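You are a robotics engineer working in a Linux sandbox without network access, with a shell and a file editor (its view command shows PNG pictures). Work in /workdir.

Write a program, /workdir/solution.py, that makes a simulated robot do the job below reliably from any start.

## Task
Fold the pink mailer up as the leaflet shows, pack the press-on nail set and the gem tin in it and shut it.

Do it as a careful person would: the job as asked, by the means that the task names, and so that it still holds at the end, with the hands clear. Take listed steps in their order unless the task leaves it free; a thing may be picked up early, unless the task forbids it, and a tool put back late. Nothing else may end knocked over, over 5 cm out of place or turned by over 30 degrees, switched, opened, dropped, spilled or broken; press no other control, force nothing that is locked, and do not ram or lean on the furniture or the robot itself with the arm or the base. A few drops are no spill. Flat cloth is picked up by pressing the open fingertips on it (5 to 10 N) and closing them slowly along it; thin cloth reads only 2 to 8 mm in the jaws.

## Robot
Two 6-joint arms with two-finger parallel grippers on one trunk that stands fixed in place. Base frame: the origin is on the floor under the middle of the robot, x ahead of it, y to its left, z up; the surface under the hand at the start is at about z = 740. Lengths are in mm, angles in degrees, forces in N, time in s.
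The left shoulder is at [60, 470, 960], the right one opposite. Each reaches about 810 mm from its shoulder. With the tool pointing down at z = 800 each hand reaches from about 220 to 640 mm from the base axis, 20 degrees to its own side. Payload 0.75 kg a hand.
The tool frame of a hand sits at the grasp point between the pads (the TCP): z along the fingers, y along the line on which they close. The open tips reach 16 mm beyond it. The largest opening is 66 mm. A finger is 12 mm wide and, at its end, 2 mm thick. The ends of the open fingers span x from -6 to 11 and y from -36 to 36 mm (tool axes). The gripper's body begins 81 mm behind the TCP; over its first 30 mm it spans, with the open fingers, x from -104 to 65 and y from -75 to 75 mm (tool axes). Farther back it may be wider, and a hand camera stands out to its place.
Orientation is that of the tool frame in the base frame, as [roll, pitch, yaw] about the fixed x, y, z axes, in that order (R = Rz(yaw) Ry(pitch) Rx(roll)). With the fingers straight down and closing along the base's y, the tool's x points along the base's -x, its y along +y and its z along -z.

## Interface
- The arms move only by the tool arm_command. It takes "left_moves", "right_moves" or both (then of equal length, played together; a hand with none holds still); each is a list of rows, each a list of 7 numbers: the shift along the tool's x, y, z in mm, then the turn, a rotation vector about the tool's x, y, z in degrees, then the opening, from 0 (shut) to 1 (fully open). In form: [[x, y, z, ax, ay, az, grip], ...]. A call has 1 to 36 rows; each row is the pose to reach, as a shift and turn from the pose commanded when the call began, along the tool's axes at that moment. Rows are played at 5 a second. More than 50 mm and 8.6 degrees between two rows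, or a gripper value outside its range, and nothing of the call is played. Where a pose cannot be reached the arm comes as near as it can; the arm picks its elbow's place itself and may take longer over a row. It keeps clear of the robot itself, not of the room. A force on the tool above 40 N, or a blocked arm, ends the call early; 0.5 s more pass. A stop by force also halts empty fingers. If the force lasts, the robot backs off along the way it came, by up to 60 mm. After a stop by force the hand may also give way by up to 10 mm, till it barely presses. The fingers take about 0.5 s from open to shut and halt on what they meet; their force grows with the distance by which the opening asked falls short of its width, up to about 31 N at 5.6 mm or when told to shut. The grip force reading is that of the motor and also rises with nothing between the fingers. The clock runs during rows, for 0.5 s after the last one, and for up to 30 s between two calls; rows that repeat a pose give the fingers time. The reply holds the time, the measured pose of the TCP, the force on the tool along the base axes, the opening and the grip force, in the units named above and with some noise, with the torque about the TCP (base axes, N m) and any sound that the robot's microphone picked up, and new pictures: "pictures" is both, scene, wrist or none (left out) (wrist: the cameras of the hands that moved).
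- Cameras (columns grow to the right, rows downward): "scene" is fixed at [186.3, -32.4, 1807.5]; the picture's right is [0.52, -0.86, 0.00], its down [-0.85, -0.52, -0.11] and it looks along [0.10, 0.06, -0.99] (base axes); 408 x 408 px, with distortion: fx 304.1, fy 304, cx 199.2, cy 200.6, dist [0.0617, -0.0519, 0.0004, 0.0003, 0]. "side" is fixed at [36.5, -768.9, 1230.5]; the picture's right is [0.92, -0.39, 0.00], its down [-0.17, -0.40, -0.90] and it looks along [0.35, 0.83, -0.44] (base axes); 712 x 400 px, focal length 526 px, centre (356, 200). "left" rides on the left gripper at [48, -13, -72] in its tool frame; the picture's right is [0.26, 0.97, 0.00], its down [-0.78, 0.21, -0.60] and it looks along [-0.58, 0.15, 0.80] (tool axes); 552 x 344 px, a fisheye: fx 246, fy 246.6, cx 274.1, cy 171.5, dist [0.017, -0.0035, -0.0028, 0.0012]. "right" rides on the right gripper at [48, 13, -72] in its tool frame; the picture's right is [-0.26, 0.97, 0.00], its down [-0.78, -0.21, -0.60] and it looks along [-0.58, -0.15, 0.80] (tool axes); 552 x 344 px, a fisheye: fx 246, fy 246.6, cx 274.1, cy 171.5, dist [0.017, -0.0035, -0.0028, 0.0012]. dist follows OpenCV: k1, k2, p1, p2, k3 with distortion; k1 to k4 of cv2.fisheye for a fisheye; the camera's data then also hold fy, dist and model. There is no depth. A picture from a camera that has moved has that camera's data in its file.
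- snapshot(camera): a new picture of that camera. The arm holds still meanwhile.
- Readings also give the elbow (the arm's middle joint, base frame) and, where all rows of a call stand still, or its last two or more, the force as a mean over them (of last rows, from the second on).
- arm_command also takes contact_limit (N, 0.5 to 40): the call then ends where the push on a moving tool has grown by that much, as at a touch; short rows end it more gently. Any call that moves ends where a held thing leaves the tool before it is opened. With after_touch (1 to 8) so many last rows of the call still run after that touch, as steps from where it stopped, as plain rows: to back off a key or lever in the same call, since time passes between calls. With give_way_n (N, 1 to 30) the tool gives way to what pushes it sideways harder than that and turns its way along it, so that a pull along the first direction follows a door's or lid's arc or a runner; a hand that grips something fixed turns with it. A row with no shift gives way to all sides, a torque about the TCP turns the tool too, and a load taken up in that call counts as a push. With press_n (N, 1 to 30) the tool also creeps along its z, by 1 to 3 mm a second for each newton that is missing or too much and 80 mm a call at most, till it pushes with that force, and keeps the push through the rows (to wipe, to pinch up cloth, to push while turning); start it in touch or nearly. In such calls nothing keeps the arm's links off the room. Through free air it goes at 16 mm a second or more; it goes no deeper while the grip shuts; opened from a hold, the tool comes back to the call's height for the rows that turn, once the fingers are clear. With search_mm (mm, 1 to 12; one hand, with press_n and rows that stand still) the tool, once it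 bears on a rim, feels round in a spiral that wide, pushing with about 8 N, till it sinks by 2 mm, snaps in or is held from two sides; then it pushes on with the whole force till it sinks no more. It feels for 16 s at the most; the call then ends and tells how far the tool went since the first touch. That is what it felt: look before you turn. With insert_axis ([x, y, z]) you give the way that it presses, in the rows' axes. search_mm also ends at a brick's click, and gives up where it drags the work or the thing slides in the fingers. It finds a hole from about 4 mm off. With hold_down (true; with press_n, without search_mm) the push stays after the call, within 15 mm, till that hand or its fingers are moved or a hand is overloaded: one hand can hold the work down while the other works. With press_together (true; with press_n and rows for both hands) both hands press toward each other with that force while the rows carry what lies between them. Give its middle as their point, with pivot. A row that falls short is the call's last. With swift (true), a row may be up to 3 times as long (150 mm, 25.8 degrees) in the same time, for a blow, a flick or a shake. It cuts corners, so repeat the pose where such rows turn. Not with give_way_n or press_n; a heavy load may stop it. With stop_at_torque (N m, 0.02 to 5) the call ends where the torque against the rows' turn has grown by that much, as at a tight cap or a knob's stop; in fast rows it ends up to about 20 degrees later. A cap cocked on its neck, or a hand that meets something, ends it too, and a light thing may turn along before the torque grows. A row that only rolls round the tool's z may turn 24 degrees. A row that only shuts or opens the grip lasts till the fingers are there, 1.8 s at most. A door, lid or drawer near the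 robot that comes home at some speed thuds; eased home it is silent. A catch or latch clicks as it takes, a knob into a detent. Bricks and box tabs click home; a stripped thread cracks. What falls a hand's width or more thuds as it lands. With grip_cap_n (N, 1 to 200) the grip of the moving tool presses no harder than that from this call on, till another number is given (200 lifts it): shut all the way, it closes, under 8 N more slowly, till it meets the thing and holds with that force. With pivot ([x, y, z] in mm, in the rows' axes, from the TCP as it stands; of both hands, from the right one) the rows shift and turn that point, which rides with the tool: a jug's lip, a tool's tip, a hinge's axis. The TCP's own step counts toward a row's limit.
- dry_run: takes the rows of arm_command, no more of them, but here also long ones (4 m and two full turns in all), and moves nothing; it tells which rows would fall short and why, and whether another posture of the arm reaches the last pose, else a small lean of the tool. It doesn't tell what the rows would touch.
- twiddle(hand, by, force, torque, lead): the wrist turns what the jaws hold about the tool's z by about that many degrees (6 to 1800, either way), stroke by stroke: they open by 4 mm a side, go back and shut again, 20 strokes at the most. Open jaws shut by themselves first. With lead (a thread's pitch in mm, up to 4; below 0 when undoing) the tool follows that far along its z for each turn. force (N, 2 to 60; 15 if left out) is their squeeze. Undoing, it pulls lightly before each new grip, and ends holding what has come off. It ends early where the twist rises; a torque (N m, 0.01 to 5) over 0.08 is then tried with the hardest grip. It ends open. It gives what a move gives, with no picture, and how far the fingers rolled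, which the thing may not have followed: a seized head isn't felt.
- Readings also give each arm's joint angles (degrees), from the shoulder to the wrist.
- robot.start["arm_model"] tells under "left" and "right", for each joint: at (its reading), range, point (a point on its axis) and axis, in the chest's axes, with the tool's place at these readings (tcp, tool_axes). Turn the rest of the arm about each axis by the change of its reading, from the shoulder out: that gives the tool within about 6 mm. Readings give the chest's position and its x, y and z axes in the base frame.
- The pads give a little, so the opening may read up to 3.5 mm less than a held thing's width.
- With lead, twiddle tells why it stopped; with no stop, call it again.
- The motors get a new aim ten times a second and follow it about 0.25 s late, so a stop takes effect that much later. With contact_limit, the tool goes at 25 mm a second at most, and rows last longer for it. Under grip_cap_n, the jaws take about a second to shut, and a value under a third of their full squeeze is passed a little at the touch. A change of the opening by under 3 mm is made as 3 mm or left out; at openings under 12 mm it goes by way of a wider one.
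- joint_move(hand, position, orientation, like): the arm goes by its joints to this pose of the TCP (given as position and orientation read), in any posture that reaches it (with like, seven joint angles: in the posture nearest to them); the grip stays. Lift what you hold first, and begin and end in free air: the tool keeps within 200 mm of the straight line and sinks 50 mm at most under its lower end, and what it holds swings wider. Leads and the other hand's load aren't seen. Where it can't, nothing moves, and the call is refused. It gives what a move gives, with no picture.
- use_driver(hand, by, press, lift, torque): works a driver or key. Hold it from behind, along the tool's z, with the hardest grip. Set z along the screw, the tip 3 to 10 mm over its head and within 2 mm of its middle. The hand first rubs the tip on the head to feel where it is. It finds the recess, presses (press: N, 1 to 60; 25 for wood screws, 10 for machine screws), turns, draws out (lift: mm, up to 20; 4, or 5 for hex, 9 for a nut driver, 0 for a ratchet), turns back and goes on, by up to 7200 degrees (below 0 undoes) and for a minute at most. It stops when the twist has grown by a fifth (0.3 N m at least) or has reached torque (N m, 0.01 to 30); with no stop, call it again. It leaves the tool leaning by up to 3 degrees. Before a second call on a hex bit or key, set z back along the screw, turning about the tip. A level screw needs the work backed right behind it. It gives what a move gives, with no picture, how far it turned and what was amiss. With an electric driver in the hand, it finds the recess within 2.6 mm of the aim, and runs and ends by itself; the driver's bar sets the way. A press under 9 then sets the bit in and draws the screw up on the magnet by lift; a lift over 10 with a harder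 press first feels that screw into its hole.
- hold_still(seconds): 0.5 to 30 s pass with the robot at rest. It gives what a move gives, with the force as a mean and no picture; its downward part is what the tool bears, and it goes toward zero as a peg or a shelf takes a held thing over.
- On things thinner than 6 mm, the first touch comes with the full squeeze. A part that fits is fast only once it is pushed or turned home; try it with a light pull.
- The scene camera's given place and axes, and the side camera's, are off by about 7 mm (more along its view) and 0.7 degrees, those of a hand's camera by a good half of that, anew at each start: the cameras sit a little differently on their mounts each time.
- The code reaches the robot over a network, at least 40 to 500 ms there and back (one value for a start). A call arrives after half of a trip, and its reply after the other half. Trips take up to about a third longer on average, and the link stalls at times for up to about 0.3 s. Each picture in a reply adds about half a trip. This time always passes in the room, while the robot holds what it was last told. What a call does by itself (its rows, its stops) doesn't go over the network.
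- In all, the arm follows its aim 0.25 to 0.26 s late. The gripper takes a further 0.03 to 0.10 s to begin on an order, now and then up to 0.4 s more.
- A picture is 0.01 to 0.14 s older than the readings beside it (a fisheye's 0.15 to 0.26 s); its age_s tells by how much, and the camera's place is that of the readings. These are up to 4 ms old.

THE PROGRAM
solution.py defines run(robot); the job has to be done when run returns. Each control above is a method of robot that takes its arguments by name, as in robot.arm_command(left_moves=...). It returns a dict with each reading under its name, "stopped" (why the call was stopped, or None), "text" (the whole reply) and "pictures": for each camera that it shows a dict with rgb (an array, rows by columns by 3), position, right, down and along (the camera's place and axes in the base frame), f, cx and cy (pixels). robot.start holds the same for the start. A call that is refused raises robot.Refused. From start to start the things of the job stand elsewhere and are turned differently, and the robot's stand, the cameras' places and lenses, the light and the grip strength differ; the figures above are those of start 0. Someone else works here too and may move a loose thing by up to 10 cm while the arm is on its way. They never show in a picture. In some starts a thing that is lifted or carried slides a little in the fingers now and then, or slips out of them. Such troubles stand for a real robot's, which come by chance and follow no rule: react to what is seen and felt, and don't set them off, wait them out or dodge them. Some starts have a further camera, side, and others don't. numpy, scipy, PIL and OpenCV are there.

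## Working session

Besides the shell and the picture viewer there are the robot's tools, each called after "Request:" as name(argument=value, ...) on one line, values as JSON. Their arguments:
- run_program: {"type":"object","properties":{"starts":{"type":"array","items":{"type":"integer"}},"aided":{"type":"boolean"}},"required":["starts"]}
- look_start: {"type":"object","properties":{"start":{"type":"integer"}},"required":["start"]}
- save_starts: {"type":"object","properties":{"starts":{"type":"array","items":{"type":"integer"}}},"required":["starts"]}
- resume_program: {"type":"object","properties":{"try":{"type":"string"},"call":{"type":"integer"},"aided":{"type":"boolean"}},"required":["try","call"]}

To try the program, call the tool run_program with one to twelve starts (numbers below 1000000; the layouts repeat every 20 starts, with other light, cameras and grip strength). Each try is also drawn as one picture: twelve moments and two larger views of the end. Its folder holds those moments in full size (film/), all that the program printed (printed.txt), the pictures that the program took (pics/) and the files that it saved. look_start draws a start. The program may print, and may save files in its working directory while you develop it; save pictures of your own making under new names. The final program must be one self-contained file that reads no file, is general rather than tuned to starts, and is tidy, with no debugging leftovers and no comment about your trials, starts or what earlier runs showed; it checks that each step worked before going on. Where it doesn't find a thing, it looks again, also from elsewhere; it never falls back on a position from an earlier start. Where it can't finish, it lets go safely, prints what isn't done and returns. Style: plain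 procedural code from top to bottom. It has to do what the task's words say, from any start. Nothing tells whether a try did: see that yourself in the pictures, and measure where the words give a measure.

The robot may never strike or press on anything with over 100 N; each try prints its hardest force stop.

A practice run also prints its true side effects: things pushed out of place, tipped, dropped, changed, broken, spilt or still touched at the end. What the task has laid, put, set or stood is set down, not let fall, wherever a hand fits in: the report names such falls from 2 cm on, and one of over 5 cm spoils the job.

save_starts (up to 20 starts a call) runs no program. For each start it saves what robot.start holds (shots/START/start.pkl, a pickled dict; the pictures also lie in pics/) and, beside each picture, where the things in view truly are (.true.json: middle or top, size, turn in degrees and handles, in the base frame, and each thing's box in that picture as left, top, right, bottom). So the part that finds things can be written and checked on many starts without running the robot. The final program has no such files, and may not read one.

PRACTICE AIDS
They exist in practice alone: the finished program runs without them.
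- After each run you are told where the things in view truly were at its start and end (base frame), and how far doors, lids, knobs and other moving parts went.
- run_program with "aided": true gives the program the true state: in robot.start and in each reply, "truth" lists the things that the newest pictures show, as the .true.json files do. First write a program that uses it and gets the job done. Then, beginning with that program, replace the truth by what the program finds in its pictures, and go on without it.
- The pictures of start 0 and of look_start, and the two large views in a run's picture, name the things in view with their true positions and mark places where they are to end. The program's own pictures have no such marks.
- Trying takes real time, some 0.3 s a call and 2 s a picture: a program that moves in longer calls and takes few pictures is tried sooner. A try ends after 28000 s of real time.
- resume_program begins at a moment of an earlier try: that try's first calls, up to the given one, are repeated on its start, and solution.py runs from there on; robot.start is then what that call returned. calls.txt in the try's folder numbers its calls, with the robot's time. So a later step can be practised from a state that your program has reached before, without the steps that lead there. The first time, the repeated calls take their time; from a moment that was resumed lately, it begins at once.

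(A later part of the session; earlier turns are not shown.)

```bash
cd /workdir; ./lw 102
```

```text
resume 098_start17 523
523 ## shut right t=1323
529 see slr (395 0 -0)e(3.0 1.5 -0.1) d0.01
531 w R(48 -28 204) e(3 1 3) F(-9 -6 1) | t=65 | (392 -1 741) 0.0 
533 w R(47 -28 166) e(2 1 1) F(-1 -2 9) | t=91 | (392 -1 742) 0.0 
535 w R(37 -28 163) e(2 1 -2) F(8 5 0) | l=6 t=94 | (392 -1 741) 0.0 
537 w R(29 -28 161) e(3 1 -3) F(7 3 2) | l=10 t=93 | (392 -1 741) 0.0 
539 w R(20 -28 159) e(4 1 -2) F(7 3 1) | l=14 t=88 | (392 -1 741) 0.0 
541 w R(9 -29 155) e(2 0 -3) F(8 5 0) | l=21 t=81 | (392 -1 741) 0.0 
543 w R(-0 -28 151) e(2 0 -3) F(8 5 -0) | l=27 t=75 | (392 -1 741) 0.0 
545 w R(-7 -28 147) e(4 1 -2) F(7 4 -1) | l=31 t=71 | (392 -1 741) 0.0 
547 w R(-14 -29 144) e(5 -0 1) F(7 3 -0) | l=35 t=68 | (392 -2 742) -1.0 
549 w R(-20 -29 140) e(6 -0 5) F(4 1 5) | l=38 t=68 | (392 -2 742) -1.0 1
551 w R(-28 -29 131) e(5 0 2) F(3 -1 6) | l=46 t=66 | (392 -1 741) -1.0 
553 w R(-35 -28 123) e(4 1 2) F(2 0 6) | l=52 t=66 | (392 -1 741) -1.0 
555 w R(-41 -28 114) e(3 1 2) F(2 0 6) | l=58 t=66 | (392 -1 741) -1.0 
557 w R(-46 -28 104) e(2 1 1) F(1 1 6) | l=65 t=65 | (392 -1 741) -1.0 
559 w R(-49 -28 95) e(2 1 2) F(3 1 6) | l=70 t=65 | (392 -1 741) -1.0 
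562 w R(-38 -27 122) e(2 2 2) F(-1 -1 -5) | l=52 t=65 | (391 0 741) -2.0 
564 w R(-23 -27 145) e(1 2 0) F(-2 -1 -7) | l=40 t=65 | (391 0 741) -2.0 
566 w R(-10 -27 182) e(1 2 -1) F(-1 1 -7) | l=40 t=65 | (391 0 741) -2.0 
570 see slr (392 1 -1)e(1.4 1.0 0.7) l=42/40 d0.01
574 w R(7 -10 161) e(-0 5 1) F(-16 -13 -1) | l=40 t=65 | (391 0 741) -2.0 
576 w R(-10 4 133) e(-0 4 -0) F(-1 0 3) | l=40 t=65 | (391 0 741) -2.0 
578 w R(-20 3 118) e(1 3 -4) F(12 12 -2) | l=42 t=65 | (391 0 741) -2.0 
580 w R(-22 2 115) e(-1 2 -4) F(12 12 -2) | l=43 t=65 | (389 0 741) -2.0 
582 w R(-21 3 112) e(-2 3 -3) F(11 11 -2) | l=46 t=67 | (392 0 741) -2.0 
584 w R(-20 2 109) e(-2 2 -4) F(10 12 -3) | l=47 t=75 | (393 -1 741) -1.0 
586 w R(-18 0 107) e(-2 0 -4) F(8 12 -1) | l=48 t=85 | (394 -1 741) 1.0 
588 w R(-14 0 105) e(-0 0 -3) F(7 11 -0) | l=49 t=93 | (397 0 741) 4.0 
590 w R(-9 -0 104) e(1 -0 -3) F(6 11 -0) | l=49 t=104 | (401 1 742) 7.0 
592 w R(-9 -0 105) e(2 -0 -2) F(5 10 -0) | l=49 t=101 | (401 1 741) 7.0 
594 w R(-12 -1 98) e(3 -1 -4) F(6 11 -0) | l=55 t=102 | (401 1 741) 8.0 
596 w R(-15 -1 92) e(3 -1 -3) F(5 11 -0) | l=59 t=100 | (402 2 741) 8.0 
598 w R(-16 -0 90) e(5 -0 1) F(4 10 1) | l=59 t=102 | (402 2 741) 8.0 
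600 w R(-17 1 89) e(6 1 8) F(1 5 6) | l=59 t=104 | (402 2 741) 8.0 
602 w R(-19 0 80) e(5 0 5) F(-1 2 5) | l=67 t=104 | (402 2 741) 9.0 
604 w R(-28 -2 73) e(2 -2 -4) F(-2 -4 -2) | l=72 t=103 | (400 1 741) 8.0 
606 w R(-42 -2 73) e(1 -2 -3) F(-6 -8 4) | l=73 t=102 | (399 1 741) 8.0 
608 w R(-40 -3 65) e(3 -3 -4) F(3 4 4) | l=76 t=101 | (398 1 741) 8.0 
617 see slr (399 2 9)e(2.2 1.7 0.6) l=96/92 t=89/88 lwi=96/90 rwi=91/91 d0.00
PRINT The mailer is folded, packed and shut.
```

```bash
cd /workdir && wc -l src/*.py && cat src/f_fold.py
```

```text
  213 src/a_core.py
  223 src/b_see.py
  208 src/c_move.py
  157 src/d_prep.py
  134 src/e_items.py
  495 src/f_fold.py
   63 src/g_run.py
 1493 total
# ---------------------------------------------------------------- holding the mailer down

def hold(hand, aim, push, height=110):
    travel(hand, shifted(aim, -10 * (fold('back') > 60), 0, 22), height)
    move(hand, [aim, dict(aim, force=V(0, 0, -push))], 10)
    if abs(miss(hand)[2]) > 10:
        raise Stopped('the holding hand missed its place')


def release(hand, out=0, up=60):
    aim, x = S['aim'][hand], -10 * (fold('back') > 60)
    move(hand, [slowly(shifted(aim), 4), shifted(aim, x, 0, 20), shifted(aim, x, out * SIDE[hand], up)], 20)


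def hold_card(hand, x, y, R, push):
    hold(hand, at((x, y * SIDE[hand], 4), R), push)


def hold_floor(hand):
    hold_card(hand, 15, 32, lean(hand, 30, 0), 22)


def look_level(holder, **expected):
    """Looks with the floor held down, as the half-creased blank may rock over onto its lid."""
    hold_floor(holder)
    look(OTHER[holder], **expected)
    release(holder, 60)


def hold_inside(hand):
    hold_card(hand, 10, 28, Ry(-16) @ lean(hand, 17, 180), 22)


def hold_flap(hand):
    hold_card(hand, -22, 136, lean(hand, 42, 0), 22)


def over_wall(hand, tilt):
    return Ry(-19) @ lean(hand, tilt, 180)


def on_wall(hand, z, gap):
    """Both fingers laid across the top of the side wall."""
    R = lean(hand, 61, 82, 82)
    return at(V(0, 85 * SIDE[hand], z) - R @ V(9.3, 0, -15), R, gap)


def flank_on(name, folds, point, overhang, R, off, finger=(-1, 0, 0)):
    """Where a fingertip is when its finger lies behind a panel that reaches overhang up the finger."""
    p, normal = on(name, folds, (*point, 0))
    which = np.sign(R[:, 1] @ finger)
    depth = max(normal @ R @ V(x, y, -up) for up in (0, overhang) for y in (0, which * (4 + 0.375 * up))
                for x in (-5 - 0.49 * up, 5 + 0.29 * up))
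    return p - normal * (depth + off), normal


def catch_edge(hand, edge, push, lift, attempt, height):
    """Sets a fingertip on the table beside an edge, presses its pad on the edge and starts it upward."""
    out = 7 + 2 * attempt
    travel(hand, edge(0, out=out, up=14), height)
    move(hand, [edge(0, out=out, up=-5, lift=-7)], 4)
    level = tip_height(hand)
    against(hand, [dict(edge(0, push=push + 1, up=level - 2, lift=-2), rows=6, stuck=True),
                   slowly(edge(0, push=push, up=level + 4, lift=lift), 9)], 6, 0.5)
    return level


# ---------------------------------------------------------------- the front and the back wall

def lever_up(hand, attempt):
    """Lifts the blank by its front edge about the back crease."""
    def edge(angle, out=0, push=0, up=0, lift=0):
        p = V(51.5, 30 * SIDE[hand], 1.5 + up) + Ry(angle) @ V(-162.5 - out, 0, -0.5)
        return at(p, Ry(-9) @ lean(hand, 0, -90), 66, Ry(angle) @ V(push, 0, lift), (-1, 0, 0))

    push = 10 + attempt
    level = catch_edge(hand, edge, push, 1.5, attempt, 60)
    against(hand, [edge(angle, 0, push, level, 1.5) for angle in [*range(3, 30, 2), *range(32, 54, 3)]], 9, 0.5)
    against(hand, [edge(44, 0, 4), edge(36, 0, 2), edge(28), edge(22, 20), edge(28, 25)], 12, 0.5)


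def slant():
    """The angle of the back wall and the lid, taken as one flat board."""
    return fold('back') + 0.6 * fold('lid')


def behind_lid(hand, back, front=0, off=0, push=0, reach=170, way=1):
    """Shut fingers behind the lid, or with way -1 before it, reach from the back crease; front turns it all about
    the front crease."""
    total = front + back
    depth = way * (ramp(total, (10, 25.5), (50, 17.5), (90, 11.5), (120, 6.5), (135, 2.5)) + off) - 1.5
    p, normal = on('back', {'back': back}, (51.5 + reach, SIDE[hand] * ramp(total, (100, 58), (130, 50)), -depth))
    crease = PANELS['front'][1]
    R = lean(hand, ramp(total, (20, 57), (60, 62), (100, 62), (135, 30)), 90, 90 + way * ramp(total, (50, 0), (120, 12)))
    return at(crease + Ry(-front) @ (p - crease), R, 0, Ry(-front) @ normal * push * way)


def get_behind_lid(hand, way=1):
    aim = behind_lid(hand, slant() - way * 0.07 * fold('back'), off=4, way=way)
    travel(hand, shifted(aim, y=85 * SIDE[hand]), 100)
    move(hand, [aim], 15)


def leave_lid(hand, aims):
    move(hand, aims + [shifted(aims[-1], y=100 * SIDE[hand])], 25)


def behind_front(hand, angle, push=0, force=0, out=0):
    """The near fingertip's pad behind the front wall."""
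    back = ramp(angle, (50, 12), (140, 10))
    R, t = frames({'front': angle})['front']
    edge = R @ V(-111, SIDE[hand] * ramp(angle, (50, 30), (110, 45)), 0) + t
    down = Ry(-back) @ V(0, 0, -1) if angle < 90 - back else R[:, 0]
    return at(edge + down * ramp(angle, (30, 7.5), (60, 13.5), (140, 13.5), (152, 10)) - V(out, 0, 0),
              Ry(-back) @ lean(hand, ramp(angle, (40, 0), (110, 22)), -90), ramp(angle, (70, 66), (100, 40)),
              R @ V(push, 0, force), (-1, 0, 0))


def bear_down(hand, push, top):
    """Goes on bending a wall that lies far over, as far as top or a safe force, and lets the crease set."""
    for angle in range(149, top + 1, 3):
        against(hand, [slowly(push(angle), 2)], 6, 0.5)
        if np.linalg.norm(S['reply'][hand + '_force']) > 30:
            break
    dwell(12)
    return angle


def push_front(hand, top):
    """Bends the front wall toward top and lets it spring back."""
    def push(angle):
        force = ramp(angle, (10, 1), (14, 3), (140, 3.5), (146, 4), (152, 8), (164, 10)) if top > 120 else 1
        return behind_front(hand, angle, ramp(angle, (25, 6), (55, 0)), force)

    first = max(10, fold('front') - 4)
    travel(hand, behind_front(hand, first, out=14), 110)
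    against(hand, [slowly(push(first), 5), *map(push, sweep(first, min(top, 146), 4))], 6, 0.5)
    if top > 146:
        top = bear_down(hand, push, top)
    last = behind_front(hand, 70, out=12)
    against(hand, [behind_front(hand, angle) for angle in sweep(top - 12, 75, 10)] + [last, shifted(last, z=50)], 15, 0.5)


def overbend_back(hand, top):
    """Bends the back wall over the floor, the fingers moving down the lid toward the crease."""
    def push(angle):
        reach = ramp(angle, (110, 170), (120, 160), (128, 120), (134, 85), (138, 68), (146, 64))
        aim = behind_lid(hand, angle, push=max(160 / reach, ramp(angle, (138, 0), (146, 9), (153, 12), (160, 13))),
                         reach=reach)
        return dict(aim, force=aim['force'] - Rz(fold('yaw')) @ V(2 * (angle > 140), 0, 0))

    get_behind_lid(hand)
    move(hand, [push(angle) for angle in [*sweep(fold('back'), 110, 7), 120, 128, 134, 138]], 17)
    move(hand, [push(146)], 6)
    bear_down(hand, push, top)
    leave_lid(hand, [behind_lid(hand, angle, reach=reach) for angle, reach in
                     ((150, 64), (138, 68), (128, 120), (118, 160), (100, 170), (75, 170))])


def start_creases(lid_hand):
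    """Bends both cross creases a little, so that a finger gets under the lid and under the front wall."""
    front_hand = OTHER[lid_hand]
    for attempt in attempts(lambda: fold('back') > 10, 'the back crease does not bend'):
        hold_card(lid_hand, 78, 30, lean(lid_hand, 28, 0), 22)
        look(front_hand)
        lever_up(front_hand, attempt)
        release(lid_hand, 60)
        look_level(lid_hand, back=16, front=0)
    for attempt in attempts(lambda: fold('front') > 8, 'the front crease does not bend'):
        hold_card(front_hand, -78, 30, Ry(-8) @ lean(front_hand, 25, 90), 20)
        look(lid_hand)
        back, top = fold('back'), 58 + 6 * attempt
        get_behind_lid(lid_hand)
        move(lid_hand, [behind_lid(lid_hand, back, angle, push=1) for angle in sweep(4, top, 4)], 20)
        leave_lid(lid_hand, [behind_lid(lid_hand, back, angle) for angle in sweep(top - 8, 6, 8)])
        release(front_hand, 60)
        look_level(lid_hand, back=18, front=14)


def raise_front(hand):
    hold_floor(OTHER[hand])
    look(hand)
    for attempt in attempts(lambda: fold('front') > 91, 'the front wall does not stay up', lambda: fold('front') > 80):
        push_front(hand, 164 + 3 * attempt)
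        look(hand, front=89, left_front_ear=-20, right_front_ear=-20)
    release(OTHER[hand], 60, 100)


def raise_back(hand):
    holder = OTHER[hand]
    for _ in attempts(lambda: fold('back') > 33, 'the back wall does not rise'):
        hold_card(holder, -8, 30, Ry(-8) @ lean(holder, 22, 180), 20)
        look(hand)
        get_behind_lid(hand)
        move(hand, [behind_lid(hand, angle, push=1) for angle in sweep(fold('back'), 106, 6)], 20)
        leave_lid(hand, [behind_lid(hand, angle) for angle in sweep(96, 36, 8)])
        look(hand, back=44, lid=3)
        release(holder, 0, 100)
    hold_flap(holder)
    look(hand)
    for attempt in attempts(lambda: fold('back') > 90, 'the back wall does not stay up', lambda: fold('back') > 80):
        overbend_back(hand, 155 + 3 * attempt)
        look(hand, back=92, front=72, left_back_ear=-30, right_back_ear=-30)
    release(holder, 60)


def nudge_lid(hand, beyond):
    way = 1 if slant() < 89 else -1
    top = 89 + way * beyond
    get_behind_lid(hand, way)
    move(hand, [behind_lid(hand, angle, push=0.5, way=way) for angle in sweep(slant() - way * 4, top, 3)], 20)
    leave_lid(hand, [behind_lid(hand, top - way * 7, way=way)])


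def square_front(hand):
    """Pinches the front wall, which sets it parallel to the pads."""
    astride = at((-51.5, 15 * SIDE[hand], 14), Ry(-1.5) @ lean(hand, 15, -90), 66)
    travel(hand, astride, 90)
    move(hand, [slowly(dict(astride, gap=0), 6), slowly(dict(astride, gap=0), 4), slowly(astride, 4), shifted(astride, z=80)])


def stand_upright(hand):
    """Rights the front and the back wall. If they lean out, the ears block the side walls; if they lean in, the
    front wall's top edge and the lid's wings do."""
    hold_flap(OTHER[hand])
    look(hand)
    for attempt in attempts(lambda: 87.3 < slant() < 91, 'the back wall is not upright', lambda: 85 < slant() < 92):
        nudge_lid(hand, 1 + attempt)
        look(hand, back=89, lid=0)
    for _ in attempts(lambda: fold('front') > 62, 'the front wall leans out'):
        push_front(hand, 96)
        look(hand, front=89)
    square_front(hand)
    look(hand, front=89)
    release(OTHER[hand], 60)


# ---------------------------------------------------------------- the ears and the side walls

def behind_ear(hand, wall, angle, off=0, push=0):
    """Shut fingers on the outside of an ear. They start low, or the wall would lean in and jam the ear's corner."""
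    way = 1 if wall == 'back' else -1
    heading = 90 + way * ramp(angle, (-40, 8), (0, 6), (60, -4), (165, -18), (178, -23))
    R = lean(hand, ramp(angle, (30, 46), (80, 55), (115, 55), (150, 48)), 90 + 90 * way, heading)
    depth = ramp(angle, (-40, 21), (0, 11), (30, 7), (60, 5), (90, 3), (120, 4), (165, 5)) + off
    point = way * ramp(angle, (30, 65), (70, 78), (110, 78), (150, 66)), 122 * SIDE[hand], -depth
    p, normal = on(f'{hand} {wall} ear', {wall: max(fold(wall), 80), f'{hand} {wall} ear': angle}, point)
    return at((*p[:2], max(p[2], 14)), R, 0, normal * push)


def fold_ears(hand):
    hold_inside(OTHER[hand])
    look(hand)
    for wall in ('back', 'front'):
        name = f'{hand} {wall} ear'
        for _ in attempts(lambda: fold(name) > 75, f'the {name} does not stay in'):
            first = -41 if wall == 'back' else -33
            start = behind_ear(hand, wall, first, ramp(fold(wall), (55, 30), (80, 8)))
            travel(hand, backed(start, 45), 90)
            move(hand, [start], 15)
            move(hand, [behind_ear(hand, wall, angle, push=1.1) for angle in sweep(first, 165, 9)]
                 + [slowly(behind_ear(hand, wall, 180, push=2), 3)])
            dwell(4)
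            aims = [behind_ear(hand, wall, angle) for angle in range(165, 80, -15)]
            move(hand, aims + [backed(aims[-1], 60)])
            look(hand, ahead=55 if wall == 'front' else -55, **{name: 96, wall: 72})
    release(OTHER[hand], 0, 110)
    look(*HANDS)


def lift_flap(hand, attempt):
    """Raises a side flap by its edge, then gets a fingertip under it and bends it up to stay raised."""
    s = SIDE[hand]

    def finger(angle, radius, tilt, up=0, push=0, lift=0):
        p = V(-15, 88.3, 1 + up) + Rx(angle) @ V(0, radius, 0)
        return at(p * V(1, s, 1), lean(hand, tilt, 0), ramp(angle, (50, 66), (90, 45)),
                  Rx(angle) @ V(0, -push, lift) * V(1, s, 1), (0, s, 0))

    def edge(angle, out=0, push=0, up=0, lift=0):
        return finger(angle, 123.7 + out, 9, up, push, lift)

    def under(angle, lift=0):
        return finger(angle, ramp(angle, (3, 110), (7, 101), (17, 97)), ramp(angle, (50, 45), (90, 35)), lift=lift)

    if fold(hand + ' outer wall') + fold(hand + ' hem') < 8:
        push = 9 + attempt
        level = catch_edge(hand, edge, push, 1, attempt, 90)
        against(hand, [edge(angle, 0, push, level, 1.5) for angle in range(4, 45, 3)], 7, 0.5)
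        move(hand, [edge(34, -4), edge(24, 3), edge(14, 13), finger(6, 135, 45)], 20)
    else:
        travel(hand, finger(6, 135, 45), 120)
    against(hand, [finger(3, 124, 45), under(3), under(7)] + [under(angle, 1) for angle in sweep(17, 92, 9)], 12, 0.5)
    move(hand, [under(75), under(55), under(38), backed(under(38), 90)])


def roll_over(hand):
    """Stands the raised flap up, folds it over the ears and pinches its inner wall against the outer one."""
    s, outer, hem, clicks = SIDE[hand], hand + ' outer wall', hand + ' hem', S['clicks']

    def astride(angle, bend, along, inward=0, down=0, wider=30, off=0):
        """One finger behind the outer wall, the other on the inner wall, so far along it from its crease."""
        folds, R = {outer: angle, hem: bend}, over_wall(hand, ramp(bend, (20, 12), (45, 18), (54, 18), (72, 3)))
        p = flank_on(hand + ' inner wall', folds, (ramp(bend, (45, 2), (72, 7)), s * (154.1 + along)),
                     (58 - along) * (bend < 45), R, off, (0, -s, 0))[0]
        gap = (90 + 62 * cs(angle)[0] + wider - s * p[1]) / abs(R[1, 1])
        return at(p, R, np.clip(gap, 0, 66), (0, -s * inward, -down), (0, -s, 0))

    def pinch(z, gap, push=0):
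        return at((7, s * 89, z), over_wall(hand, 0), gap, (0, 0, -push), (0, s, 0))

    first, bent = np.clip(fold(outer) - 3, 15, 60), np.clip(fold(hem), 0, 50)
    start = astride(first, bent, 24, off=10)
    travel(hand, shifted(start, y=35 * s), 135)
    move(hand, [start] + [astride(angle, bent + 4, 24, 1.5) for angle in sweep(first, 90, 9)], 15)

    # The crease that yields first takes nearly all the bend. A push close to the creases makes it the upper one.
    stroke = (14, 14, 6, 3), (20, 11, 9, 7), (28, 12, 6, 6), (36, 17, 4, 4), (45, 24, 2, 3), (54, 30, 1, 2)
    move(hand, [astride(90, *step) for step in stroke if step[0] > bent], 4)
    move(hand, [slowly(astride(90, 54, 30, 0, 2, 0), 4), astride(90, 63, 36, 0, 2, 0), astride(90, 72, 42, 0, 2, 0)], 6)
    for _ in range(TRIES):
        move(hand, [slowly(pinch(24, 26), 3), slowly(pinch(24, 7), 6), slowly(pinch(24, 7), 2)])
        move(hand, [slowly(pinch(20, 7, 12), 4), slowly(pinch(12, 7, 14), 5)])
        dwell(3)
        move(hand, [slowly(pinch(14, 7), 2), slowly(pinch(16, 22), 3)])
        if S['clicks'] > clicks:
            break
    opened = shifted(pinch(16, 60), y=25 * s)
    move(hand, [slowly(opened, 4), shifted(opened, z=95), shifted(opened, 0, 110 * s, 105)])


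def settle(**folds):
    """Takes folds that are locked out of the measuring."""
    folds = {name.replace('_', ' '): angle for name, angle in folds.items()}
    S['fit'].update(folds)
    S['bent'] = [name for name in S['bent'] if name not in folds]


def fold_side(hand):
    """Makes one double side wall and presses its tab home."""
    holder = OTHER[hand]
    outer, hem = hand + ' outer wall', hand + ' hem'
    second = fold(f'{holder} outer wall') > 80
    if not second and fold(outer) < 80:
        stand_upright(hand)
    if fold(outer) < 22:
        hold_inside(holder)
        look(hand)
        for attempt in attempts(lambda: fold(outer) > 22, f'the {hand} flap does not rise'):
            lift_flap(hand, attempt)
            look(hand, **{outer: 34, hem: 14})
        release(holder, 0, 130)
    if second:
        hold(holder, on_wall(holder, 61.5, 40), 12, 120)
    else:
        hold(holder, at((10, -95 * SIDE[hand], 4), over_wall(holder, -1), 66), 20, 120)
    look(hand, **{outer: fold(outer), hem: fold(hem)})
    clicks = S['clicks']
    for _ in attempts(lambda: fold(outer) > 80, f'the {hand} wall does not stay folded'):
        roll_over(hand)
        look(hand, **{outer: 90, hem: 90})
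    for attempt in range(TRIES):
        hold(hand, on_wall(hand, 61.5, 40), 13 + 4 * attempt, 120)
        release(hand, 60, 50)
        if S['clicks'] > clicks:
            break
    release(holder, 0, 90)
    look(*HANDS, **{outer: 90, hem: 90})
    if fold(outer) < 80:
        raise Stopped(f'the {hand} wall sprang open')
    settle(**{outer: 90, hem: 90, f'{hand} front ear': 90, f'{hand} back ear': 90})


# ---------------------------------------------------------------- the lid

def bend_against_lid(hand, bend, top, away):
    """Folds a flap of the lid to top, closing the fingers on it and the lid, and lets it spring back."""
    start = bend(0, off=8)
    travel(hand, backed(start, away), 120)
    move(hand, [start], 15)
    against(hand, [bend(angle, True) for angle in [*sweep(0, top, 11), top]], 10, 0.95)
    dwell(6)
    last = bend(0.5 * top, off=12)
    against(hand, [bend(angle) for angle in sweep(top - 18, 0.53 * top, 18)] + [last, backed(last, away + 10)], 20, 0.95)


def fold_tuck(hand):
    holder = OTHER[hand]

    def bend(angle, pushing=False, off=0):
        back = ramp(angle, (0, 5), (30, 26), (60, 38), (90, 34), (135, 12))
        reach = ramp(angle, (40, 35), (90, 40))
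        R = Ry(-back) @ lean(hand, ramp(angle, (0, 36), (50, 15), (90, 15), (135, 30)), 90)
        p, normal = flank_on('tuck', dict(UPRIGHT, tuck=angle), (210 + reach, -22 * SIDE[hand]), (53 - reach) * 1.25, R, off)
        p[0] -= pushing * ramp(angle, (0, 0), (20, 6), (60, 6), (100, 0))
        gap = np.clip((ramp(angle, (122, 63), (132, 55)) - p[0]) / cs(back)[0], 0, 66) * ramp(angle, (30, 0), (70, 1))
        return at(p, R, gap, pushing * normal * ramp(angle, (0, 1), (10, 5), (110, 5), (130, 2)), (-1, 0, 0))

    pinch = at((51.5, 48 * SIDE[holder], 124), lean(holder, 72, -90), 40)
    travel(holder, backed(pinch, 110), 120)
    move(holder, [pinch, slowly(dict(pinch, gap=0), 5)], 15)
    look(hand)
    for attempt in attempts(lambda: fold('tuck') > 48, 'the tuck flap does not stay folded'):
        bend_against_lid(hand, bend, 112 + 8 * attempt, 50)
        move(hand, [shifted(S['aim'][hand], y=190 * SIDE[hand])])
        look(hand, tuck=62, lid=0)
    move(holder, [slowly(pinch, 3), backed(pinch, 140)], 20)
    look(*HANDS)


def fold_wing(hand):
    holder, name = OTHER[hand], hand + ' wing'

    def bend(angle, pushing=False, off=0):
        heading = ramp(angle, (0, 88), (30, 68), (60, 60), (90, 64), (130, 84))
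        reach = ramp(angle, (40, 31), (120, 37))
        R = lean(hand, 58, -90, heading)
        p, normal = flank_on(name, {**UPRIGHT, name: angle}, (155.7, SIDE[hand] * (77 + reach)), (50 - reach) * 1.15, R, off)
        p[0] -= pushing * ramp(angle, (0, 0), (20, 5), (60, 4), (100, 0))
        gap = np.clip((ramp(angle, (116, 64), (134, 55)) - p[0]) / cs(heading)[1], 0, 66) * ramp(angle, (30, 0), (70, 1))
        return at(p, R, gap, pushing * normal * ramp(angle, (0, 1), (10, 3), (110, 3), (130, 0)), (-1, 0, 0))

    R = lean(holder, 58, -90)
    rest = at(V(-14, 87 * SIDE[holder], 61.5) - R @ V(-10.9, 0, -12), R, 44)
    travel(holder, shifted(rest, 0, 80 * SIDE[holder], 25), 90)
    hold(holder, rest, 18, 0)
    look(hand)
    for attempt in attempts(lambda: fold(name) > 85, f'the {name} does not stay folded', lambda: fold(name) > 80):
        bend_against_lid(hand, bend, 158 + 3 * attempt, 80)
        look(hand, **{name: 86, 'lid': 0})
    release(holder, 100, 40)
    look(*HANDS)


def lower_lid(hand):
    """Bends the lid's crease so that the lid stays half down. The flat of the shut fingers bears straight down on
    the lid's top corner, so the box needs no holding."""
    def press(lid, off=0):
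        R = lean(hand, 74, 0)
        corner = on('lid', dict(UPRIGHT, lid=lid), (210, 72 * SIDE[hand], 0))[0]
        force = ramp(lid - first, (0, 5), (10, 7), (25, 6), (45, 2)) * (off == 0)
        return at(corner + V(-7, 0, off) - R @ V(0, 17 * SIDE[hand], -40), R, 0, (0, 0, -force))

    first = max(0, fold('lid'))
    travel(hand, press(first, 35), 190)
    move(hand, [press(lid) for lid in sweep(first, 75, 6)], 8)
    dwell(3)
    move(hand, [press(60, 3), press(45, 8), press(35, 35)], 12)


def on_lid(hand, lid, push=0, back=20, gap=66):
    """The far fingertip on the lid."""
    p, normal = on('lid', dict(UPRIGHT, lid=lid), (177, 0, -0.5))
    return at(p, Ry(-back) @ lean(hand, ramp(back, (-20, 25), (5, 12)), 90), gap, normal * push, (1, 0, 0))


def lead_tuck_in(hand):
    """Pinches the lid's front corner and leads the tuck flap in behind the front wall."""
    def pinch(lid, tuck):
        aim = on_lid(hand, lid, 1, lid + tuck / 2 - 90, min(66, 66 * cs(tuck / 2)[0] + 2.5))
        normal = Rz(fold('yaw')) @ frames(dict(UPRIGHT, lid=lid, tuck=tuck))['tuck'][0][:, 2]
        return dict(aim, force=aim['force'] + normal * ramp(tuck, (70, 0), (115, 3)))

    first, slack = np.clip(fold('lid'), 43, 53), np.clip(fold('tuck'), 55, 85) - 12
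    travel(hand, backed(pinch(first - 10, slack), 35), 150)
    move(hand, [pinch(first - 10, slack)], 15)
    move(hand, [*[pinch(first, tuck) for tuck in sweep(slack, 116, 11)], *[pinch(lid, 116) for lid in sweep(first, 69, 6)],
                slowly(on_lid(hand, 70, 2.5, 24, 43), 3), slowly(on_lid(hand, 71, 3, 15), 3), on_lid(hand, 75, 3)], 8)


def shut(hand):
    holder = OTHER[hand]
    if fold('lid') < 64:
        for _ in attempts(lambda: fold('lid') > 33, 'the lid does not bend'):
            lower_lid(hand)
            look(*HANDS, lid=44)
        travel(holder, against_wall(holder, 130, 12), 0)
        move(holder, [against_wall(holder, 38, 12), slowly(against_wall(holder, 38), 3)], 25)
        lead_tuck_in(hand)
        move(holder, [against_wall(holder, 38, 15), against_wall(holder, 150, 15)], 25)
    else:
        travel(hand, on_lid(hand, fold('lid') - 12), 130)
    move(hand, [on_lid(hand, 80, 3)], 7)
    if tip_height(hand) > 86:
        raise Stopped('the tuck flap is caught on the front wall')
    move(hand, [on_lid(hand, 85, 3), on_lid(hand, 90, 3), slowly(on_lid(hand, 91, 12), 4)], 7)
    dwell(5)
    release(hand, 60)
    look(*HANDS, lid=90, tuck=89, left_wing=91, right_wing=91)
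    if fold('lid') < 83 or fold('tuck') < 78:
        raise Stopped('the lid sprang open')
    if min(fold('left wing'), fold('right wing')) < 60:
        raise Unfinished('a wing of the lid sticks out')
```

```bash
cd /workdir && cat src/c_move.py src/g_run.py x2.py dev.py
```

```text
# ---------------------------------------------------------------- moving

def lean(hand, tilt, spin, heading=90):
    """The tool's turn with the fingers leaning inward from the hand's side. At spin 0 the camera is nearest to
    the robot, at 90 it is on the outside."""
    c, s = cs(-SIDE[hand] * heading)
    return turn(tilt * V(s, -c, 0)) @ Rz(-SIDE[hand] * spin) @ Ry(180)


def aim_at(p, R, gap=0, force=(0, 0, 0)):
    """An aim in the base frame: the point between the fingertips, the tool's turn, the opening and the push."""
    return {'p': V(*p), 'R': R, 'gap': gap, 'force': V(*force), 'finger': 0, 'rows': 0, 'stuck': False}


def at(p, R, gap=0, force=(0, 0, 0), finger=(0, 0, 0)):
    """An aim in the mailer's frame. With finger, p is the tip of the finger that lies that way."""
    MR, Mt = placing(S['fit'])
    which = np.sign(R[:, 1] @ finger)
    return dict(aim_at(MR @ (V(*p) - R[:, 1] * which * gap / 2) + Mt, MR @ R, gap, MR @ V(*force)), finger=which)


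def shifted(aim, x=0, y=0, z=0):
    return aim_at(aim['p'] + Rz(S['fit']['yaw']) @ V(x, y, z), aim['R'], aim['gap'])


def backed(aim, distance):
    return aim_at(aim['p'] - aim['R'][:, 2] * distance, aim['R'], aim['gap'])


def slowly(aim, rows):
    return dict(aim, rows=rows)


def fingertips(hand, finger=0):
    p, R = true_pose(hand, joints(hand, *read_pose(hand)), S['fit'])
    return p + R @ (TIPS + V(0, finger * S['reply'][hand + '_opening'] / 2, 0))


def tip_height(hand):
    return fingertips(hand, S['aim'][hand]['finger'])[2] - TABLE


def miss(hand):
    return fingertips(hand) - S['aim'][hand]['p']


def adopt(hand):
    """Takes the hand's measured pose as its aim."""
    S['joints'][hand] = joints(hand, *read_pose(hand))
    p, R = true_pose(hand, S['joints'][hand], S['fit'])
    S['aim'][hand] = aim_at(p + R @ TIPS, R, S['aim'][hand]['gap'])


def split(hand, aims, step, swing):
    """The way through the aims, one aim a row."""
    a, way = S['aim'][hand], []
    for b in aims:
        rotation = turn_between(a['R'], b['R'])
        needs = np.linalg.norm([(b['p'] - a['p']) / step, rotation / swing, (b['force'] - a['force']) / 3], axis=1)
        for u in np.linspace(0, 1, (b['rows'] or int(needs.max()) + 1) + 1)[1:]:
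            way.append(dict(b, R=a['R'] @ turn(rotation * u),
                            **{key: a[key] + (b[key] - a[key]) * u for key in ('p', 'gap', 'force')}))
        a = b
    return way


def command(hand, aim):
    """The pose to command, beyond the aim by the joints' friction and by what they yield to the push."""
    q = joints_for(hand, aim)
    if not aim['stuck']:
        S['drag'][hand] = np.clip(S['drag'][hand] + (q - S['joints'][hand]) / 0.4, -1, 1)
    S['joints'][hand], S['aim'][hand] = q, aim
    p, R, points, axes = chain(hand, q)
    touch = p + R @ (TIPS + V(0, aim['finger'] * aim['gap'] / 2, 0))
    torque = np.sum(axes * np.cross((touch - points) / 1000, aim['force']), 1)
    return (*chain(hand, q + S['drag'][hand] * FRICTION + SAG + np.degrees(torque / STIFFNESS))[:2], aim['gap'])


def bridge(a, b):
    """Rows from the poses a to the poses b, each within the limits of a row."""
    rotation = {hand: turn_between(a[hand][1], b[hand][1]) for hand in HANDS}
    count = max(max(np.linalg.norm(b[hand][0] - a[hand][0]) / 49, np.linalg.norm(rotation[hand]) / 8.4)
                for hand in HANDS)
    return [{hand: (a[hand][0] + (b[hand][0] - a[hand][0]) * u, a[hand][1] @ turn(rotation[hand] * u), b[hand][2])
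             for hand in HANDS} for u in np.linspace(0, 1, int(count) + 2)[1:]]


def row_to(hand, p, R, gap):
    p0, R0 = S['told'][hand]
    return [*map(float, [*R0.T @ (p - p0), *turn_between(R0, R), np.clip(gap / 66, 0, 1)])]


def note(reply):
    S['reply'] = reply
    S['clicks'] += reply['text'].count('heard: click')
    return reply


def go(plans, step=30, swing=7, carrying=False, **options):
    """Takes each hand in plans through its list of aims; the other keeps its place and its push."""
    ways = {hand: split(hand, plans.get(hand, [slowly(S['aim'][hand], 1)]), step, swing) for hand in HANDS}
    path = [{hand: command(hand, way[min(i, len(way) - 1)]) for hand, way in ways.items()}
            for i in range(max(map(len, ways.values())))]
    cuts = 0
    while path:
        rows, sources = [], []
        for i, poses in enumerate(path):
            rows += bridge(rows[-1] if rows else S['told'], poses)
            sources += [i] * (len(rows) - len(sources))
        moves = {hand + '_moves': [row_to(hand, *row[hand]) for row in rows[:36]] for hand in HANDS
                 if hand in plans or np.linalg.norm(rows[:36][-1][hand][0] - S['told'][hand][0]) > 0.2}
        reply = note(S['robot'].arm_command(pictures='none', **moves, **options))
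        # card that slides out of a pinch counts as a lost load
        cut = re.search(r'out of reach.*?row (\d+)', reply['text']) \
            or not carrying and re.search(r'row (\d+).*left the tool', reply['stopped'] or '')
        played = int(cut[1]) if cut else min(len(rows), 36)
        for hand in HANDS:
            if reply['stopped'] or hand + ' hand out of reach' in reply['text']:
                S['told'][hand] = read_pose(hand)
                S['adrift'].add(hand)
            elif hand + '_moves' in moves:
                S['told'][hand] = rows[played - 1][hand][:2]
        cuts += bool(cut)
        if cuts > 8 or reply['stopped'] and not cut:
            for hand in HANDS:
                adopt(hand)
            raise Stopped(reply['stopped'] or 'out of reach')
        path = path[sources[played - 1] + 1 if cut or played == len(rows) else sources[played]:]


def anchor(hand):
    """In free air: if a call was cut short or the arm gave way, finds its commanded pose anew from where it rests."""
    if hand in S['adrift'] or np.linalg.norm(miss(hand)) > 10:
        S['adrift'].discard(hand)
        home = S['aim'][hand]
        for share, way in ((1, V(1, 1, 1)), (1, V(1, 1, 1)), (1 / 2, V(-1, -1, -1)), (1 / 3, V(1, -1, 1)), (1 / 4, V(-1, 1, -1))):
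            move(hand, [shifted(home, *15 * way), slowly(home, 3)])
            (p, R), (p0, R0), told = read_pose(hand), chain(hand, S['joints'][hand])[:2], S['told'][hand]
            S['told'][hand] = told[0] + share * (p - p0), told[1] @ turn(share * turn_between(R0, R))


def move(hand, aims, step=30, **options):
    go({hand: aims}, step, **options)


def dwell(seconds):
    note(S['robot'].hold_still(seconds=seconds))


def against(hand, aims, step, share):
    """Moves one hand while the holding hand bears a share of its sideways push."""
    holding = S['aim'][OTHER[hand]]
    way = [slowly(aim, 1) for aim in split(hand, aims, step, 6)]
    counter = [dict(holding, force=holding['force'] * V(0, 0, 1) - share * aim['force'] * V(1, 1, 0), rows=1)
               for aim in way]
    go({hand: way, OTHER[hand]: counter})
    if miss(OTHER[hand])[2] < -14:
        raise Stopped('the holding hand slipped off')


def in_mailer(place):
    return (place[:2] - (fold('x'), fold('y'))) @ Rz(fold('yaw'))[:2, :2]


def route(hand, goal, height):
    """Up to height, across with the joints turning evenly, and down to the goal. Once the lid stands, the hand
    turns only beside the mailer."""
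    def ends(aim):
        above = shifted(aim, z=max(0, TABLE + height - aim['p'][2]))
        out = max(0, 200 - in_mailer(aim['p'])[1] * SIDE[hand]) * (fold('back') > 60)
        return above, shifted(above, y=out * SIDE[hand])

    (up, a), (down, b) = ends(S['aim'][hand]), ends(goal)
    qa, qb = joints_for(hand, a), joints_for(hand, b)
    way = [up, a]
    for u in np.linspace(0, 1, int(abs(qb - qa).max() / 7.5) + 2)[1:-1]:
        R = true_pose(hand, qa + (qb - qa) * u, S['fit'])[1]
        way.append(aim_at(a['p'] + (b['p'] - a['p']) * u, R, a['gap'] + (b['gap'] - a['gap']) * u))
    return way + [b, down, goal]


def travel(hand, goal, height, **options):
    go({hand: route(hand, goal, height)}, 45, 8.2, **options)


def outpost(hand):
    """The place beside the mailer from which a hand looks at it."""
    R = Rz(np.clip(fold('yaw'), -10, 10))
    return aim_at(placing(S['fit'])[1] + R @ V(0, 240 * SIDE[hand], 135), R @ lean(hand, 15, 90), 66)


def look(*hands, ahead=0, **expected):
    """Measures the mailer with the scene camera and from these hands' outposts."""
    expected = {name.replace('_', ' '): angle for name, angle in expected.items()}
    for extra in (0, 40, -40):
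        if hands:
            go({hand: route(hand, shifted(outpost(hand), ahead + extra, 0, abs(extra)), 100) for hand in hands}, 45, 8.2)
        for hand in hands:
            anchor(hand)
        if measure([take(camera) for camera in ('scene', *hands)], expected):
            return
    raise Unfinished('the mailer is not to be seen')


def fold(name):
    return S['fit'].get(name, 0)


# ---------------------------------------------------------------- the job

def attempts(done, complaint, passable=None):
    """Counts the attempts at a step till done() holds; after the last one, passable() will do."""
    for attempt in range(TRIES):
        if done():
            return
        yield attempt
    if not (passable or done)():
        raise Unfinished(complaint)


def back_off():
    """Takes both hands away from the work the way that their fingers came."""
    for _ in range(TRIES):
        try:
            opened = {hand: dict(aim, gap=min(66, S['reply'][hand + '_opening'] + 8)) for hand, aim in S['aim'].items()}
            go({hand: [slowly(shifted(aim), 4), backed(aim, 60), shifted(backed(aim, 60), z=40)]
                for hand, aim in opened.items()}, 15, grip_cap_n=200)
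            return stand_aside()
        except Stopped:
            pass


def persist(step, *arguments):
    """Does a step; if a move is stopped, backs off, looks at what it has left and starts the step again."""
    for _ in range(TRIES):
        try:
            if step is not lay_out:
                drag(ROUGH)
            return step(*arguments)
        except Stopped as stop:
            reason = stop
            back_off()
            look(*HANDS)
    raise Unfinished(f'the hands keep being stopped ({reason})')


def run(robot):
    begin(robot)
    try:
        persist(lay_out)
        lid_hand = S['lid hand']
        persist(start_creases, lid_hand)
        persist(raise_front, OTHER[lid_hand])
        persist(raise_back, lid_hand)
        S['place'] = WORKPLACE
        persist(drag, EXACT)
        for hand in HANDS:
            persist(fold_ears, hand)
        for hand in HANDS:
            persist(fold_side, hand)
        for item in WIDTH:
            persist(pack, item)
        persist(fold_tuck, 'right')
        for hand in HANDS:
            persist(fold_wing, hand)
        persist(shut, 'right')
        stand_aside()
        print('The mailer is folded, packed and shut.')
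    except (Unfinished, Stopped, robot.Refused) as trouble:
        print(f'The job is not finished: {trouble}.')
        back_off()
def main(robot):
    stepwise('lower_lid','lead_tuck_in')
    D['until']='fold_tuck right'
    def once(): raise KeyboardInterrupt
    globals()['back_off']=once
    carry_on(robot,('098_start17',523),('098_start16',391),('093_start0',529),('093_start14',475))
real_see=see
def see(tag='',*c):
    D['hands']=['right']; real_see(tag,*c)


# ================================================================ development harness
import pickle, copy, glob, traceback, time
np.set_printoptions(precision=1, suppress=True, linewidth=200)
D = {'n': 0, 'log': [], 'T': {}, 'marks': []}
def log(*a):
    with open('log.txt', 'a') as f: print(*a, file=f)
def fm(v, d=0): return '(' + ' '.join('%.*f' % (d, x) for x in v) + ')'
TN = {'front': 'front wall', 'back': 'back wall', 'lid': 'lid', 'tuck': 'tuck flap'}
def tname(n): return 'pink mailer ' + TN.get(n, n.replace('wing', 'lid wing'))
def short(n): return ''.join(w[0] for w in n.split()) + ('i' if 'wing' in n else '')
def state(): return copy.deepcopy({k: v for k, v in S.items() if k not in ('robot', 'reply')})
class Spy:
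    def __init__(s, robot): s.r = robot; s.start = robot.start; s.Refused = robot.Refused
    def __getattr__(s, name):
        def f(**kw):
            r = getattr(s.r, name)(**kw); D['n'] += 1
            for t in r.get('truth') or []: D['T'][t['name']] = t
            D['log'].append((name, dict(n=D['n'], S=state(), kw=kw), r))
            if r.get('stopped'): log(D['n'], 'STOP', r['stopped'][:110])
            for l in r['text'].split('\n'):
                if 'out of reach' in l: log(D['n'], 'SHORT', l[:10], l[58:130]); break
                if 'heard' in l: log(D['n'], l)
            return r
        return f
def truth_line():
    T = D['T']; f = S['fit']; m = T.get('pink mailer')
    if not m: return fm([f['x'], f['y'], f['yaw']]) + ' ' + ' '.join('%s=%.0f' % (short(n), f[n]) for n in S['bent'])
    o = fm([f['x'], f['y'], f['yaw']]) + 'e' + fm([f['x'] - m['centre'][0], f['y'] - m['centre'][1], f['yaw'] - m['yaw'] - 90], 1) + (' TILT%d' % m['tilt'] if m['tilt'] else '')
    for n in PANELS:
        t = T.get(tname(n))
        if t and (abs(t['now'] - f.get(FOLD[n], 0)) > 3 or FOLD[n] in D.get('show', ())): o += ' %s=%.0f/%.0f' % (short(n), f.get(FOLD[n], 0), t['now'])
    return o
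def wrap(name, after):
    inner = globals()[name]
    def f(*a, **k):
        r = inner(*a, **k); after(r, *a, **k); return r
    globals()[name] = f
def _measure(r, views, expected):
    D['show'] = list(expected); log(D['n'], 'see' if r else 'LOST', ''.join(v['camera'][0] for v in views), truth_line(), 'd%.2f' % doubt(views, S['fit']))
def _learn(r, view):
    if not r or D.get('verbose'): log(D['n'], 'learn', view['camera'], r)
def _cal(r, *a):
    log(D['n'], 'cal', truth_line(), *[c[0] + fm(errors(S['fit'], c)[:6 if c == 'scene' else 18], 1) for c in ('scene',) + HANDS])
wrap('measure', _measure); wrap('learn', _learn); wrap('calibrate', _cal)
def mark(tag):
    D['marks'].append((tag, D['n'], state())); log(D['n'], '##', tag, 't=%.0f' % S['reply']['time'])
def restore(robot, run, n):
    d = pickle.load(open(glob.glob('/workdir/runs/%s/marks.pkl' % run)[0], 'rb'))
    S.update([m for m in d if m[1] == n][-1][2]); S['robot'] = robot; S['reply'] = robot.start; D['n'] = n
real_run = globals().get('run')
def run(robot):
    spy = Spy(robot); D['log'].append(('start', dict(n=0), robot.start))
    for t in robot.start.get('truth') or []: D['T'][t['name']] = t
    try: (globals().get('main') or real_run)(spy)
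    except Exception: log(traceback.format_exc()[-900:])
    pickle.dump(D['log'], open('log.pkl', 'wb')); pickle.dump(D['marks'], open('marks.pkl', 'wb'))
def _persist(step, *a):
    mark(step.__name__ + ' ' + ' '.join(map(str, a))); return real_persist(step, *a)
real_persist = persist; persist = _persist
def _item(r, view, item, near, within, top=TABLE + 17):
    t = [t for k, t in D['T'].items() if item in k and 'goal' not in k]
    if t: log(D['n'], 'item', view['camera'][0], item[:4], fm(t[0]['centre']), r and 'e' + fm(r[0] - t[0]['centre'][:2], 1) + ('a%.0f' % ((r[1] - t[0]['yaw'] + 90) % 180 - 90) if item == 'nail set' else ''))
wrap('find_item', _item)
_print = print
def print(*a, **k):
    if not k: log('PRINT', *a)
    _print(*a, **k)
def restore_at(robot, run, n):
    l = pickle.load(open('/workdir/runs/%s/log.pkl' % run, 'rb'))
    k = [i for i, e in enumerate(l) if e[1]['n'] == n][0]
    S.update(l[k][1]['S']); 
    if k + 1 < len(l) and l[k][0] == 'snapshot':
        for key in ('fit', 'bent', 'spread'): S[key] = l[k + 1][1]['S'][key]
    S['robot'] = robot; S['reply'] = robot.start; D['n'] = n
def tipnow(h):
    p, R = true_pose(h, joints(h, *read_pose(h)), S['fit']); return p + R @ TIPS
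def tell(tag=''):
    MR, Mt = placing(S['fit'])
    log(D['n'], tag, *['%s%s e%s F%s g%.0f' % (h[0], fm(MR.T @ (tipnow(h) - Mt)), fm(MR.T @ (tipnow(h) - S['aim'][h]['p']), 1), fm(MR.T @ S['reply'][h + '_force']), S['reply'][h + '_opening']) for h in HANDS])
def see(tag='', *cams):
    for c in cams or ('scene',):
        try: S['robot'].snapshot(camera=c)
        except Exception: pass
    T = D['T']; m = T['pink mailer']; MR, Mt = placing(S['fit'])
    o = ' '.join('%s=%.0f' % (short(n), T[tname(n)]['now']) for n in PANELS if tname(n) in T and n != 'floor' and abs(T[tname(n)]['now']) > 1.5)
    log(D['n'], tag, *['%s%s e%s F%s' % (h[0].upper(), fm(MR.T @ (tipnow(h) - Mt)), fm(MR.T @ (tipnow(h) - S['aim'][h]['p'])), fm(MR.T @ S['reply'][h + '_force'])) for h in D.get('hands', HANDS)], '|', o, '|', fm(m['centre']), m['yaw'] + 90, m['tilt'] or '')
real_go = go
def go(plans, *a, **k):
    real_go(plans, *a, **k)
    if D.get('watch'):
        D['hands'] = [h for h in plans][:1]; see('w', 'scene', *D['watch'][1:])
def carry_on(robot, *options):
    best = []
    for run_, n in options:
        t = [float(l.split('t=')[-1]) for l in open('/workdir/runs/%s/log.txt' % run_) if l.startswith('%d ##' % n)][-1]
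        m = [m for m in pickle.load(open('/workdir/runs/%s/marks.pkl' % run_, 'rb')) if m[1] == n][-1]
        best.append((abs(t - robot.start['time']) + sum(np.linalg.norm(m[2]['told'][h][0] - robot.start[h + '_position']) for h in HANDS), run_, n, m[0]))
    _, run_, n, tag = min(best); restore(robot, run_, n); log('resume', run_, n)
    g = globals(); g['begin'] = lambda r: None; inner = g['persist']; D['skip'] = tag
    def skipping(step, *a):
        name = step.__name__ + ' ' + ' '.join(map(str, a))
        if D['skip'] and name != D['skip']: return
        D['skip'] = None
        if name.strip() == D.get('until'): mark(name); raise KeyboardInterrupt
        inner(step, *a)
    g['persist'] = skipping
    try: real_run(robot)
    except KeyboardInterrupt: pass
def watched(*names, cams=()):
    for name in names:
        def f(hand, *a, inner=globals()[name], **k):
            D['watch'] = (1, *[hand if c == 'own' else OTHER[hand] if c == 'other' else c for c in cams])
            try: return inner(hand, *a, **k)
            finally: D['watch'] = None
        globals()[name] = f
def stepwise(*names, cams=()):
    def single(hand, aims, step=30, **o):
        for aim in aims: go({hand: [aim]}, step, **o)
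    for name in names:
        def f(hand, *a, inner=globals()[name], **k):
            g = globals(); keep = g['move']; g['move'] = single
            D['watch'] = (1, *[hand if c == 'own' else OTHER[hand] if c == 'other' else c for c in cams])
            try: return inner(hand, *a, **k)
            finally: D['watch'] = None; g['move'] = keep
        globals()[name] = f
```

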